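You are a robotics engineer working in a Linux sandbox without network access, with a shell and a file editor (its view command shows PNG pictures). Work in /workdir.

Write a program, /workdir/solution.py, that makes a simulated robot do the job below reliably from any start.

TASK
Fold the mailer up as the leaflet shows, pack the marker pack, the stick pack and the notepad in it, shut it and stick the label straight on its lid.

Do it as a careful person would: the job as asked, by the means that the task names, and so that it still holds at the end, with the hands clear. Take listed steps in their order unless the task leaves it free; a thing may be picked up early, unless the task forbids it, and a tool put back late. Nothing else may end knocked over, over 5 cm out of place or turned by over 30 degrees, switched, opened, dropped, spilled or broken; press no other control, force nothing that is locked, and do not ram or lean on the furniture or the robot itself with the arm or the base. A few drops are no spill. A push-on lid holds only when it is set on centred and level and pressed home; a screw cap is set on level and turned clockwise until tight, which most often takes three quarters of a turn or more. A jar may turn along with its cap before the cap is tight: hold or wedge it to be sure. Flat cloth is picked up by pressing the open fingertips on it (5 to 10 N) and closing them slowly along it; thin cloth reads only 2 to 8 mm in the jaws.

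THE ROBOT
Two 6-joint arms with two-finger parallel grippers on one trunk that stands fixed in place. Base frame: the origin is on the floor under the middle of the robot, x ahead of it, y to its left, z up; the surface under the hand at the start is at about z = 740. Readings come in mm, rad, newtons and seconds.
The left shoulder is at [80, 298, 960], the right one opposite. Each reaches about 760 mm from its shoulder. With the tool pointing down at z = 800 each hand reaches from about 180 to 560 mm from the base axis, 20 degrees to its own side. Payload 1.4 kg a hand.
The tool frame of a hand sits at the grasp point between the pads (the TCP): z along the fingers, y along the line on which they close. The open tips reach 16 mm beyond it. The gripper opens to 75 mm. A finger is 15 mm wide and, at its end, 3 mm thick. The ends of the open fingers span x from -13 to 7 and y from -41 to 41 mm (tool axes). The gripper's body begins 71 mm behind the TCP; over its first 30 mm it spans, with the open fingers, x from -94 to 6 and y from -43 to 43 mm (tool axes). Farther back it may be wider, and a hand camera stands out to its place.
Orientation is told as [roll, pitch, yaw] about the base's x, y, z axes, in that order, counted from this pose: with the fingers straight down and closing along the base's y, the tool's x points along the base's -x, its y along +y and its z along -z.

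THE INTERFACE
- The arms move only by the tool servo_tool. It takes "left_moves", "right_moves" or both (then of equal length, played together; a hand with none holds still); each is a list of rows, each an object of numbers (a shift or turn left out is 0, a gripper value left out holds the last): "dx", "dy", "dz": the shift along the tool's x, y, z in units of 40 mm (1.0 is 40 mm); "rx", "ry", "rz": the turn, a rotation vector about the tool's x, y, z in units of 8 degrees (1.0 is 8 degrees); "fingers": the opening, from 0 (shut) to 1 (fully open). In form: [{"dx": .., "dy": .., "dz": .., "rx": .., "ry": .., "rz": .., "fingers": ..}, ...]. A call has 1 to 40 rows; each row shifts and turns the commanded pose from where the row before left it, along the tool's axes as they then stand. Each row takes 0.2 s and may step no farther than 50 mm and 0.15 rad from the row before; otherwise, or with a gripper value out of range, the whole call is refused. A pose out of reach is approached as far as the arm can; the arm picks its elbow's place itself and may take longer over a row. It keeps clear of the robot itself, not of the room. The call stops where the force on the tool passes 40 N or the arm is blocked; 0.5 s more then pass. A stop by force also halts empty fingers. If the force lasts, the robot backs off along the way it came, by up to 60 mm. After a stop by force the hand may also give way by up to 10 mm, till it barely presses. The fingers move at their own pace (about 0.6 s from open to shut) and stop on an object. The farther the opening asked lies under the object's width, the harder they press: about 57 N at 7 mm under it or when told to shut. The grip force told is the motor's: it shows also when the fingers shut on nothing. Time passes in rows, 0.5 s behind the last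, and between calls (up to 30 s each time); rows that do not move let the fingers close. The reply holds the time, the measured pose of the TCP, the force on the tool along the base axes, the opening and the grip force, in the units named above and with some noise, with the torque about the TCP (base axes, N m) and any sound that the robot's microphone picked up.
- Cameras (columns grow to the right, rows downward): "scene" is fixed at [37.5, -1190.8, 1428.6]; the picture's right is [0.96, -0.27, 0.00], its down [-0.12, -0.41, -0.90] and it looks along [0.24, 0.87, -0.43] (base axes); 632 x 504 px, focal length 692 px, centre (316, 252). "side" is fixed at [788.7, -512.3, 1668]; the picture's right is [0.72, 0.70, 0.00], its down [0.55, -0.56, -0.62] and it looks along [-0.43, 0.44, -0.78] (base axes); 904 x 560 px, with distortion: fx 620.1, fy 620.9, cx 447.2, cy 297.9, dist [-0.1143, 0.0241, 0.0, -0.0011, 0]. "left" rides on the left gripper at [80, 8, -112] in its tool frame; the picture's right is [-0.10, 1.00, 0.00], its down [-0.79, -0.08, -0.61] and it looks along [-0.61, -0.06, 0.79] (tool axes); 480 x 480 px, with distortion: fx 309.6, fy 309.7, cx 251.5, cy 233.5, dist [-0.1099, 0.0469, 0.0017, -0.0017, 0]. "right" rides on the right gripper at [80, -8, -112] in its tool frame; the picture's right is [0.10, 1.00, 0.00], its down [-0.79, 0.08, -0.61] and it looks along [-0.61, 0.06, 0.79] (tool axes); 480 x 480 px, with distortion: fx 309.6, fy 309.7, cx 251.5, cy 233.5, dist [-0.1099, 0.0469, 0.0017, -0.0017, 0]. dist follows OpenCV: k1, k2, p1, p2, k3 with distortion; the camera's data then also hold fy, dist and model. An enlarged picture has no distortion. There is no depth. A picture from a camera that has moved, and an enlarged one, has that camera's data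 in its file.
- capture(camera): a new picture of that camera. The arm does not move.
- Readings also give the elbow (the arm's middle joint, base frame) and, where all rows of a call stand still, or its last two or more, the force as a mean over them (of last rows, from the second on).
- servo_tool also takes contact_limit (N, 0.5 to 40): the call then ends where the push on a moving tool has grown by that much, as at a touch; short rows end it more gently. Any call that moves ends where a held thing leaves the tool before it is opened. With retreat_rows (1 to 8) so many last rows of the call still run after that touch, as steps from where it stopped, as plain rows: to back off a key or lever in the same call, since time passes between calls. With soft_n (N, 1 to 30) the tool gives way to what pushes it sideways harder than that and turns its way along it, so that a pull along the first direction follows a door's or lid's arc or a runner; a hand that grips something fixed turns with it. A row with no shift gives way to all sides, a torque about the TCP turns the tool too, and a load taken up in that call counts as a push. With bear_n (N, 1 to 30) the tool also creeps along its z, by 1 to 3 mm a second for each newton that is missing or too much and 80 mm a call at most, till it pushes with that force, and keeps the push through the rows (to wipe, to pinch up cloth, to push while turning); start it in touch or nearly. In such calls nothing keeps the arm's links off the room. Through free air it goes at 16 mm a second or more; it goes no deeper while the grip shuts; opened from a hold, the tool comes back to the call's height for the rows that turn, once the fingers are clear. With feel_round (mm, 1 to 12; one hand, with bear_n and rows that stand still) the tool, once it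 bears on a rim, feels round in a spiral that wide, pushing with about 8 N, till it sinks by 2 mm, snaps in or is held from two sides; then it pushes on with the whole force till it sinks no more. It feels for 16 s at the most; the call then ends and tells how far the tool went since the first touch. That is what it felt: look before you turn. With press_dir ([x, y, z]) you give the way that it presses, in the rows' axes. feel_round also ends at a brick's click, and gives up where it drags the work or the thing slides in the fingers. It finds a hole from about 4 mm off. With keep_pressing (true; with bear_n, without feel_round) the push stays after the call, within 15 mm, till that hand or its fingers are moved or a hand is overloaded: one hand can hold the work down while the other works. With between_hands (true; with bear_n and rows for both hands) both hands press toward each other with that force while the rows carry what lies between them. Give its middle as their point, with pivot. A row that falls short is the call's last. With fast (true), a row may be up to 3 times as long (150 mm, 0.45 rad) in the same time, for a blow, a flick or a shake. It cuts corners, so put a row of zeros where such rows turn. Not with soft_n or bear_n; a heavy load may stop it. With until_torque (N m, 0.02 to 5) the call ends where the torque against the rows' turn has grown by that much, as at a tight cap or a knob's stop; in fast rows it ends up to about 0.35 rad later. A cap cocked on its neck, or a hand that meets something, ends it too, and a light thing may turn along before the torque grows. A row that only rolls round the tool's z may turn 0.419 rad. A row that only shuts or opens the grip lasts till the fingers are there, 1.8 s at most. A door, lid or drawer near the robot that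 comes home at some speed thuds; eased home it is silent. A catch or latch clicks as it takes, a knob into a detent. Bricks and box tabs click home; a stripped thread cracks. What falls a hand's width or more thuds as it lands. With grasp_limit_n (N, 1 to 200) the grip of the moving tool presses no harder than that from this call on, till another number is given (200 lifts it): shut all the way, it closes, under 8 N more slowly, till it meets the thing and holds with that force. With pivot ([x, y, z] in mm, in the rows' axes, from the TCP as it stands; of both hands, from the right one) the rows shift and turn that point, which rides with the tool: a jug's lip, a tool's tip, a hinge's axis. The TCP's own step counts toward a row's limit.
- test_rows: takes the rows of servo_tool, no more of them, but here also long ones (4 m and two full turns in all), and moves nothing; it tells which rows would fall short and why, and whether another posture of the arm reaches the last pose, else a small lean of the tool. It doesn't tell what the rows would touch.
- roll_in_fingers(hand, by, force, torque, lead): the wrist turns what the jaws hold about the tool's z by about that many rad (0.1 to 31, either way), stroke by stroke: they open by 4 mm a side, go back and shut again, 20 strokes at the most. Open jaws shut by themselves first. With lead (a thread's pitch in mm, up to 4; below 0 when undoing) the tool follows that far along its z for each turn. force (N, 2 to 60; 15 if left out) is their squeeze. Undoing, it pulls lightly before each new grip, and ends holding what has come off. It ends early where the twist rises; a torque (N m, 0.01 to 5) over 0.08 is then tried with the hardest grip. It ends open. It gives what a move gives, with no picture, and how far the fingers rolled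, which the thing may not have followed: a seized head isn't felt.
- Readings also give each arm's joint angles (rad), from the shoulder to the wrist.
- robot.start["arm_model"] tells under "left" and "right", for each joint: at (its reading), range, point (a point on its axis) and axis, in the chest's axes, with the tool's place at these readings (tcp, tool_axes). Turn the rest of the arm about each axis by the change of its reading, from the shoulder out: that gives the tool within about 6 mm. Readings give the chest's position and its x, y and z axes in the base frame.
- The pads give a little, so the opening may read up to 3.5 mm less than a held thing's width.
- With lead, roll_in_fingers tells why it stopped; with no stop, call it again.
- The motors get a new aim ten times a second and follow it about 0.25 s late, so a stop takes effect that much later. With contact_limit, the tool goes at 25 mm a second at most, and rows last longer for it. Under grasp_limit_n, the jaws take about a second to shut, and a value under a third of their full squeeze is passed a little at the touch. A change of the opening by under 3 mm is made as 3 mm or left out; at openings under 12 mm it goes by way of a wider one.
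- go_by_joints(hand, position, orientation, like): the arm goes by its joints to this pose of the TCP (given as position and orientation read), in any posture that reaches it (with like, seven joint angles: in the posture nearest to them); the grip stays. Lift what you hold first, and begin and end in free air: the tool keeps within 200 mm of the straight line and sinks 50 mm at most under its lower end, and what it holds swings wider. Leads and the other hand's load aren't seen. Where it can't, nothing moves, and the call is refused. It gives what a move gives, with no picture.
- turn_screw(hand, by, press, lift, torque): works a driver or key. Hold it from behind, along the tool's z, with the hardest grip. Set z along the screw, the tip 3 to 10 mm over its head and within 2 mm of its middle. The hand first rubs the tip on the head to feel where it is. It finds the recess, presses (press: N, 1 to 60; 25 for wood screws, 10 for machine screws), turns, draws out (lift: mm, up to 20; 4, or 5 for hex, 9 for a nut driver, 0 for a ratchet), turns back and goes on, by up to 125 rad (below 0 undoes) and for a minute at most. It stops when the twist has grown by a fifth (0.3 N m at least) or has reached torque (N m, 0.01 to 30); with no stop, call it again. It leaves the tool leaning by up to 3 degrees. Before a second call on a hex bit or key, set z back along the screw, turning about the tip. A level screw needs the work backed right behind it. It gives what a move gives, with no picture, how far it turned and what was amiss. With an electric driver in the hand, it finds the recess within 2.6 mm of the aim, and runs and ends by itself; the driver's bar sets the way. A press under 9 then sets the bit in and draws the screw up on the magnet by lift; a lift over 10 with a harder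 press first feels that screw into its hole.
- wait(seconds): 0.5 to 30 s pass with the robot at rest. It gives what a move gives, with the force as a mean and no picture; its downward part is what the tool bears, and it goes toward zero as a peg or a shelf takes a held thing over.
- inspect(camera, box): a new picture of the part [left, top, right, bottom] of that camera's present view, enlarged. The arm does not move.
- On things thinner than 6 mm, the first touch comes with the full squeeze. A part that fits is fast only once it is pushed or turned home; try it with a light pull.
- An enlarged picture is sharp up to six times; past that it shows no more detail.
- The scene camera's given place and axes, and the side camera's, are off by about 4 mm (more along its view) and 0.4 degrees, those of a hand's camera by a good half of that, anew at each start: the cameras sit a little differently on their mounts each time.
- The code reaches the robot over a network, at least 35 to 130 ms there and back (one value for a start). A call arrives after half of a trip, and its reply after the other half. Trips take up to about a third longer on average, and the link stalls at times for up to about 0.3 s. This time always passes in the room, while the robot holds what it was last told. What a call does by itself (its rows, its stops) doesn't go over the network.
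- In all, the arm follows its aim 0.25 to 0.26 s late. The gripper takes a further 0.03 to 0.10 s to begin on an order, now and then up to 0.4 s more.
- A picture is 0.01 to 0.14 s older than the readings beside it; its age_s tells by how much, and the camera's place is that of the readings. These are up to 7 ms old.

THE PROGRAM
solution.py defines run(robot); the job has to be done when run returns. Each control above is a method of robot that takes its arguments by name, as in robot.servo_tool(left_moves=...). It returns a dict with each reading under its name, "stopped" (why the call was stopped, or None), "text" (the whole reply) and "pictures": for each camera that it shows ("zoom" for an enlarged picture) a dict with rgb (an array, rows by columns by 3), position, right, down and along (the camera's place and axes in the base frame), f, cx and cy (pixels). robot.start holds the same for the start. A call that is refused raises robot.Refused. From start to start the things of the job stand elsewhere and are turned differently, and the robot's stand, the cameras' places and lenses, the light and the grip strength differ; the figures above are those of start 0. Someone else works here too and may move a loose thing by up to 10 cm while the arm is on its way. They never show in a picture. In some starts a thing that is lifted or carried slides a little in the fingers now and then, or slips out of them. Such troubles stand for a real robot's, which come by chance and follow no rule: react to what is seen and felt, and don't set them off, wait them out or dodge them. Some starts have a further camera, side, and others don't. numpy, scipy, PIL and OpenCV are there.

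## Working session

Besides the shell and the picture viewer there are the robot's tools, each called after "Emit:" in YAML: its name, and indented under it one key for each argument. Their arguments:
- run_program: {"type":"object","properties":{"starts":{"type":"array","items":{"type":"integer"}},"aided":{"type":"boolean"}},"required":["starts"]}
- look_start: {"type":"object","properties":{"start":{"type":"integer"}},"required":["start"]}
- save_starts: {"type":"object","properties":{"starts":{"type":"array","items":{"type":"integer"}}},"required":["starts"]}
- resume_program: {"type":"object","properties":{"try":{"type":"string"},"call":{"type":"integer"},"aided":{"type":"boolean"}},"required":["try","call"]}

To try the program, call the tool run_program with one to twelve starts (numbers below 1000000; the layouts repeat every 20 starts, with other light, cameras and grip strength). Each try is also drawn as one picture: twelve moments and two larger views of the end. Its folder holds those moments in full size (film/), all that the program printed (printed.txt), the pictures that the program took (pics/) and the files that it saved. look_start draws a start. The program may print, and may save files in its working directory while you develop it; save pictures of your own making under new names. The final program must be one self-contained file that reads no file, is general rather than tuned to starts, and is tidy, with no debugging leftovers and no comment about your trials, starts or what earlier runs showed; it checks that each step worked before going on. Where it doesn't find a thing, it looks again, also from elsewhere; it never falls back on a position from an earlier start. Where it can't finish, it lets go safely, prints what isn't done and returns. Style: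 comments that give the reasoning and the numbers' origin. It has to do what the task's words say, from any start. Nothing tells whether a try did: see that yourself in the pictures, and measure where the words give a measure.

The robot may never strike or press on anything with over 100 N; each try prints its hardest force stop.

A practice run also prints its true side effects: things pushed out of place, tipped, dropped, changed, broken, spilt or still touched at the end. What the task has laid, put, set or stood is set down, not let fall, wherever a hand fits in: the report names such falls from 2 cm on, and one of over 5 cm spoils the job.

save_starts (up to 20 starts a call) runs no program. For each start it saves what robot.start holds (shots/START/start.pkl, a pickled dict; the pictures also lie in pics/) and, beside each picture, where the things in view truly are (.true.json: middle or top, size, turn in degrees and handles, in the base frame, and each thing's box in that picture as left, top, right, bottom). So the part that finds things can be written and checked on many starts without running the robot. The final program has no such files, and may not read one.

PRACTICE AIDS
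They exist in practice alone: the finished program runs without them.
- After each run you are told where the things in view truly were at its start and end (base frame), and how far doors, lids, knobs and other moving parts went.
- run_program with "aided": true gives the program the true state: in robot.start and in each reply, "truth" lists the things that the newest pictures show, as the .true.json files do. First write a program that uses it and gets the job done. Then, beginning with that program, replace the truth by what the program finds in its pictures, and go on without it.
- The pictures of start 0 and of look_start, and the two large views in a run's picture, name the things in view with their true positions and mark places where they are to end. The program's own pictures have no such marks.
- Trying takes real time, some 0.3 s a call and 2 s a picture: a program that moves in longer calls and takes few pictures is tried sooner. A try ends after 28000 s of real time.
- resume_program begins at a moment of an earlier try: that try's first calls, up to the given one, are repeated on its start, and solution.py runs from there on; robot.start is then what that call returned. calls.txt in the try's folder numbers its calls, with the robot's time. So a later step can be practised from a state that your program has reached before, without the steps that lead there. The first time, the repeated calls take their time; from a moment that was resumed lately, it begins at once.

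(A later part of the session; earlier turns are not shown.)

```bash
cd /workdir && ls src && wc -l src/*.py && cat mkx.sh mk.sh lg.sh ed.py
```

```text
a_geo.py
b_motion.py
c_room.py
d_eye.py
d_find.py
dev.py
e_paths.py
f_work.py
g_pack.py
h_tray.py
i_lid.py
j_label.py
k_main.py
   323 src/a_geo.py
   232 src/b_motion.py
   132 src/c_room.py
   256 src/d_eye.py
   395 src/d_find.py
   129 src/dev.py
   176 src/e_paths.py
   242 src/f_work.py
   159 src/g_pack.py
   218 src/h_tray.py
   129 src/i_lid.py
   186 src/j_label.py
    44 src/k_main.py
  2621 total
#!/bin/bash
cd /workdir; ./mk.sh src/[a-c]_*.py src/d_eye.py src/d_find.py $(ls src/[e-k]_*.py) src/dev.py ${1:-exp.py}
#!/bin/bash
cat "$@" > /workdir/solution.py && python3 -m py_compile /workdir/solution.py && echo built
#!/bin/bash
# lg.sh RUN START [from-regex] [to-regex]; collapses repeats. env W width, T lines
cd /workdir; d=runs/$(printf %03d $((10#$1)))_start$2
python3 - "$d" "${3:-.}" "${4:-NEVER}" <<'P' | cut -c1-${W:-170} | head -${T:-45}
import sys,re
L=open(sys.argv[1]+'/log.txt').read().split('\n'); on=False; seen={}
for l in L:
    on=on or re.search(sys.argv[2],l)
    if not on or l.startswith("  .") and not __import__("os").environ.get("V"): continue
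    if l.startswith('=='): seen={}
    if l.startswith('  #') and ('SHORT' in l or 'STOP' in l or not VERB if (VERB:=bool(__import__('os').environ.get('V'))) or 1 else 0):
        k=re.sub(r'[-\d.]+','',l)[:24]; seen[k]=seen.get(k,0)+1
        if seen[k]>2 and not VERB: continue
    print(l.replace('the arm ','').replace('; the commanded pose is no','').replace('stopped in ','').replace('<attempt<achieve',''))
    if re.search(sys.argv[3],l): break
P
def edit(p, *pairs):
    p='/workdir/src/'+p; s=open(p).read()
    for a,b in zip(pairs[::2],pairs[1::2]):
        assert s.count(a)==1,(p,s.count(a),a)
        s=s.replace(a,b)
    open(p,'w').write(s)
def between(p,a,b,new):
    p='/workdir/src/'+p; s=open(p).read(); i=s.index(a); k=s.index(b,i) if b else len(s); open(p,'w').write(s[:i]+new+s[k:])
```

```bash
cd /workdir && cat src/h_tray.py
```

```text
# ----------------------------------------------------------- folding the tray

FRONT_EARS, BACK_EARS = ([named(part, sign) for sign in HAND] for part in ('front ear', 'back ear'))


class Folder(Mover):
    def peel(self, side, path, crease, against=0.0, seconds=3):
        """Lifts an edge by the friction of a pad that pushes against it, its tip on the table; the
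        hand that holds the blank pushes back. Where the edge overhangs, the tip goes lower."""
        rig, holder = self.rig, OTHER[side]
        self.reach(side, path[0].but(20 * Z))
        floor = rig.touch(side, path[0].but(5 * Z), force=7) or path[0].but(-6 * Z)
        path = [aim.but(floor.at - path[0].at) for aim in path]
        held = self.holding[holder]
        braced = lambda aim: held.but(push=held.push + against * crease.out * (aim.push @ crease.out) / (path[2].push @ crease.out))
        rig.go(side, path[1], step=8)
        rig.move({side: path[2], holder: braced(path[2])}, step=10)
        rig.move({side: path[3:], holder: [braced(aim) for aim in path[3:]]}, step=10)
        rig.wait(seconds)
        clear = path[-1].but(12 * crease.out, push=0 * Z)
        rig.move({side: [clear, clear.but(at=path[0].at + 12 * crease.out + max(12, 0.6 * (clear.at[2] - TABLE)) * Z)], holder: held}, step=20)

    def front_wall(self):
        """The wall springs back by 60 degrees, so it is pressed over to 150."""
        rig = self.rig
        peeling = lambda box, push=15: peel_path(Crease(box, 'front', -5), 64, push, -1, gap=36)
        folding = lambda box, start=12: fold_path(Crease(box, 'front', -80), 64, start, 130, -1, 45)

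        def attempt(failed):
            self.make_room(lambda box: {'left': peeling(box) + folding(box)})
            self.hold('right', [(25, 25)], peeling(self.box, 15 + 1.5 * failed) + folding(self.box), 30, (10 + failed) * -self.box.axes[:, 1])
            if self.box.folds['front'] < 6:
                self.peel('left', peeling(self.box, 15 + 1.5 * failed), Crease(self.box, 'front', -5), 10 + failed)
                self.look({'front': 12})
            if self.box.folds['front'] >= 6:
                crease, path, held = Crease(self.box, 'front', -80), folding(self.box, self.box.folds['front']), self.holding['right']
                self.reach('left', path[0].but(8 * Z))
                rig.move({'left': path, 'right': [held, held.but(push=held.push + 5 * crease.out)]}, step=15)
                for angle, force in ((138, 8), (145, 15), (150, 22)):
                    rig.go('left', path[-1].but(at=crease.at(angle, 54) + 2 * Z, push=force * leaning(-crease.out, 25)), step=10)
                rig.wait(SETTING)
                back = [aim.but(push=0 * Z) for aim in folding(self.box)[:-7:-1]]
                rig.move({'left': back + [back[-1].but(50 * Z)], 'right': held}, step=20)
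                self.room.box = self.box.but({'front': 88} | dict.fromkeys(FRONT_EARS, -8))
            self.let_go('right')
            self.look({name: self.box.folds[name] for name in ['front', *FRONT_EARS]})

        self.achieve('raise the front wall', lambda: self.box.folds['front'] > 80, attempt)

    def front_ear(self, sign):
        rig, side, name = self.rig, HAND[sign], named('front ear', sign)
        twisting = lambda box, angles: twist_path(Crease(box, name, -108), 40, angles, 0, sign)

        def attempt(failed):
            self.make_room(lambda box: {side: twisting(box, (20, 150))})
            start = self.box.folds[name]
            path = [aim for aim in twisting(self.box, range(int(max(start, 0)), 161, 10)) if rig.arms[side].reaches([aim])]
            self.hold(OTHER[side], [(-60 * sign, 30), (-140 * sign, 0)], path, 18)
            if self.pinch(side, path[0].but(at=twisting(self.box, [start])[0].at), 70 if start < 50 else 40, 25):
                rig.go(side, *path, step=20)
                rig.wait(SETTING)
                rig.go(side, *twisting(self.box, range(150, 89, -10)), step=20)
            self.withdraw(side)
            self.let_go(OTHER[side])
            self.look({name: 88, 'front': self.box.folds['front']})

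        self.achieve('turn a front ear in', lambda: self.box.folds[name] > 72, attempt)

    def back_ear(self, sign):
        rig, side, name = self.rig, HAND[sign], named('back ear', sign)
        peeling = lambda box, push=6: peel_path(Crease(box, name, 90), 60, push, -sign)

        def attempt(failed):
            self.make_room(lambda box: {side: peeling(box) + back_ear_path(box, sign)})
            self.hold(OTHER[side], [(-50 * sign, 45), (-140 * sign, 30)], peeling(self.box) + back_ear_path(self.box, sign))
            if self.box.folds[name] < 6:
                self.peel(side, peeling(self.box, 6 + 1.5 * failed), Crease(self.box, name, 90), 2 * failed)
                self.look({name: 12})
            if self.box.folds[name] >= 6:
                path, back = back_ear_path(self.box, sign, self.box.folds[name]), back_ear_path(self.box, sign)[:-7:-1]
                self.reach(side, path[0].but(8 * Z))
                rig.go(side, *path, step=15)
                rig.wait(SETTING)
                rig.go(side, *[aim.but(push=0 * Z) for aim in back + [back[-1].but(40 * Z)]], step=20)
                self.room.box = self.box.but({name: 90})
            self.let_go(OTHER[side])
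            self.look({name: self.box.folds[name]})

        self.achieve('turn a back ear in', lambda: self.box.folds[name] > 75, attempt)

    def side_flap(self, sign):
        """Breaks a side flap's creases, so that it stays off the table for the finger that rolls it."""
        rig, side, names = self.rig, HAND[sign], [named(part, sign) for part in ('outer', 'top', 'inner')]
        peeling = lambda box, push=9: peel_path(Crease(box, names[1], 0), 70, push, -sign, 50)
        lifted = lambda: self.box.hulls()[list(PANELS).index(names[2])][:, 2].max() - TABLE

        def attempt(failed):
            self.make_room(lambda box: {side: peeling(box) + lift_path(box, sign)})
            self.hold(OTHER[side], [(-30 * sign, 0)], peeling(self.box) + lift_path(self.box, sign))
            if lifted() < 12:
                self.peel(side, peeling(self.box, 9 + 1.5 * failed), Crease(self.box, names[1], 0), 4 + failed, 6)
                self.look(dict(zip(names, (0, 8, 18))))
            if lifted() >= 12:
                path = lift_path(self.box, sign)
                self.reach(side, path[0].but(15 * Z))
                floor = rig.touch(side, path[0].but(3 * Z)) or path[0]
                rig.go(side, *[aim.but((floor.at[2] - TABLE) * Z) for aim in path], step=14)
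                rig.wait(SETTING)
                rig.go(side, path[-1].but(60 * sign * self.box.axes[:, 0] + 50 * Z, push=0 * Z), step=20)
                self.room.box = self.box.but(dict(zip(names, (21, 5, 39))))
            self.let_go(OTHER[side])
            self.look({name: self.box.folds[name] for name in names})

        self.achieve('lift a side flap', lambda: lifted() > 55, attempt)

    def back_wall(self, side):
        """The hands raise the back wall by its ears, hand over hand; it lags 7 degrees behind each stroke
        but the last. Gives the hand that keeps it up."""
        for _ in range(8):
            start = self.box.folds['back']
            last = 42 if start < 15 else 37
            ends = [min(88, start + last - first) for first in range(10 if start < 15 else 0, 25, 3)]
            path, end = max(((raise_path(self.box, SIGN[side], start, end, last), end) for end in ends),
                            key=lambda own: self.rig.arms[side].reaches(own[0]))
            if self.pinch(side, path[0], 36):
                if OTHER[side] in self.holding:
                    self.withdraw(OTHER[side], 36)
                    self.room.make_way(side, path, 40)
                self.rig.go(side, *path[1:], step=12, degrees=5)
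                self.holding[side] = path[-1] if end < 88 else self.bear(side, path[-1], 20, 3)
                self.room.box = self.box.but({'back': end - 7 if end < 88 else 87})
            else:
                self.withdraw(side, 36)
            self.look({name: self.box.folds[name] for name in ('back', *BACK_EARS)})
            if side in self.holding:
                if end == 88 and self.box.folds['back'] > 81:
                    return side
                side = OTHER[side]
        raise Unfinished('could not raise the back wall')

    def lead(self, side, goal):
        """The hand that holds an ear takes the mailer to the goal."""
        held = self.holding[side].but(push=-3 * Z)
        aim = held.but(at=goal.at(*self.box.local(held.at)), rot=goal.axes @ self.box.axes.T @ held.rot)
        self.room.make_way(side, [held, aim], 120)
        self.rig.go(side, held, aim, step=12, degrees=3)
        self.room.box, self.holding[side] = goal, self.bear(side, aim, 20, 3)
        self.look({'back': self.box.folds['back']})

    def roll(self, sign):
        """A roll reads 8 to 12 mm in the jaws, an ear alone 3."""
        rig, side, path, clicks = self.rig, HAND[sign], roll_path(self.box, sign), self.rig.clicks
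        self.reach(side, path[0].but(15 * Z))
        rig.go(side, *path[:5], step=15, grasp_limit_n=200)
        rig.wait(2)
        rig.go(side, *path[5:8], step=12)
        rig.go(side, *path[8:11], step=10, degrees=5)
        rig.go(side, *path[11:], step=8)
        aim = path[-1].seen_from(0).but(gap=-10, lever=-87 * path[-1].rot[:, 2])
        rig.go(side, aim, grasp_limit_n=40)
        rig.wait(1)
        if rig.arms[side].gap > 4.5:
            self.seat(sign, aim, clicks + 2 - self.room.tabs[sign])
        rig.go(side, aim.but(gap=17), aim.but(gap=36), aim.but(70 * Z, gap=36), grasp_limit_n=200)
        self.room.tabs[sign] += rig.clicks - clicks

    def seat(self, sign, aim, clicks):
        """The jaws keep the tabs over their slots, but so lightly that the inner wall can glide
        down when the gripper's body presses on the roll. Rocking helps it over the friction."""
        rig, side, (across, ahead, _) = self.rig, HAND[sign], self.box.axes.T
        for force, grip in ((30, 10), (34, 10), (34, 20), (34, 6)):
            rig.go(side, aim, grasp_limit_n=grip)
            rig.wait(1)
            pressed = self.bear(side, aim, force)
            if rig.clicks < clicks:
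                rig.go(side, *[pressed.but(-8 * way * sign * across, rot=turn(ahead, -4 * way * sign) @ aim.rot)
                               for way in (1, -1, 1, 0)], step=8, degrees=3)
            if rig.clicks >= clicks:
                break
        rig.go(side, pressed.but(gap=17), grasp_limit_n=200)
        self.bear(side, pressed.but(gap=17), 35, 3)

    def side_wall(self, sign):
        """The pictures do not show the tabs; their two clicks tell that the wall is locked."""
        names, locked = [named(part, sign) for part in ('outer', 'top', 'inner')], lambda: self.room.tabs[sign] > 1

        def attempt(failed):
            if HAND[-sign] not in self.holding:
                self.make_room(lambda box: {HAND[sign]: roll_path(box, sign)[:5]})
                self.hold(HAND[-sign], [(-20 * sign, 0)], roll_path(self.box, sign), 18)
            self.roll(sign)
            if not locked():
                self.look(dict(zip(names, (45, 20, 65))))

        self.achieve('roll a side wall in', locked, attempt, 3)
        self.room.box = self.box.but(dict.fromkeys(names, 90))

    def walls(self):
        """The back wall is held up till the first side wall has locked it."""
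        def paths(sign, start, end, last):
            return lambda box: {HAND[sign]: raise_path(box, sign, start, end, last)[::5], HAND[-sign]: roll_path(box, -sign)[:5]}

        if max(self.room.tabs.values()) < 2:
            sign = next((sign for sign in (1, -1) if self.has_room(paths(sign, 0, 32, 42), self.box, 2)), 1 if self.box.y < 40 else -1)
            self.make_room(paths(sign, 0, 32, 42))
            holder = self.back_wall(HAND[sign])
            rolling = paths(SIGN[holder], 88, 88, 37)
            if not self.has_room(rolling, self.box, 2):
                self.lead(holder, self.place_for(rolling))
            self.side_wall(-SIGN[holder])
            self.withdraw(holder, 24, 70)
            self.look({'back': 89, 'front': 89})
        self.side_wall(min(HAND, key=self.room.tabs.get))
        self.let_go(*list(self.holding))
        self.room.box = self.box.but(dict.fromkeys(['front', 'back', *FRONT_EARS, *BACK_EARS], 90))
        self.look({'lid': 0})
```

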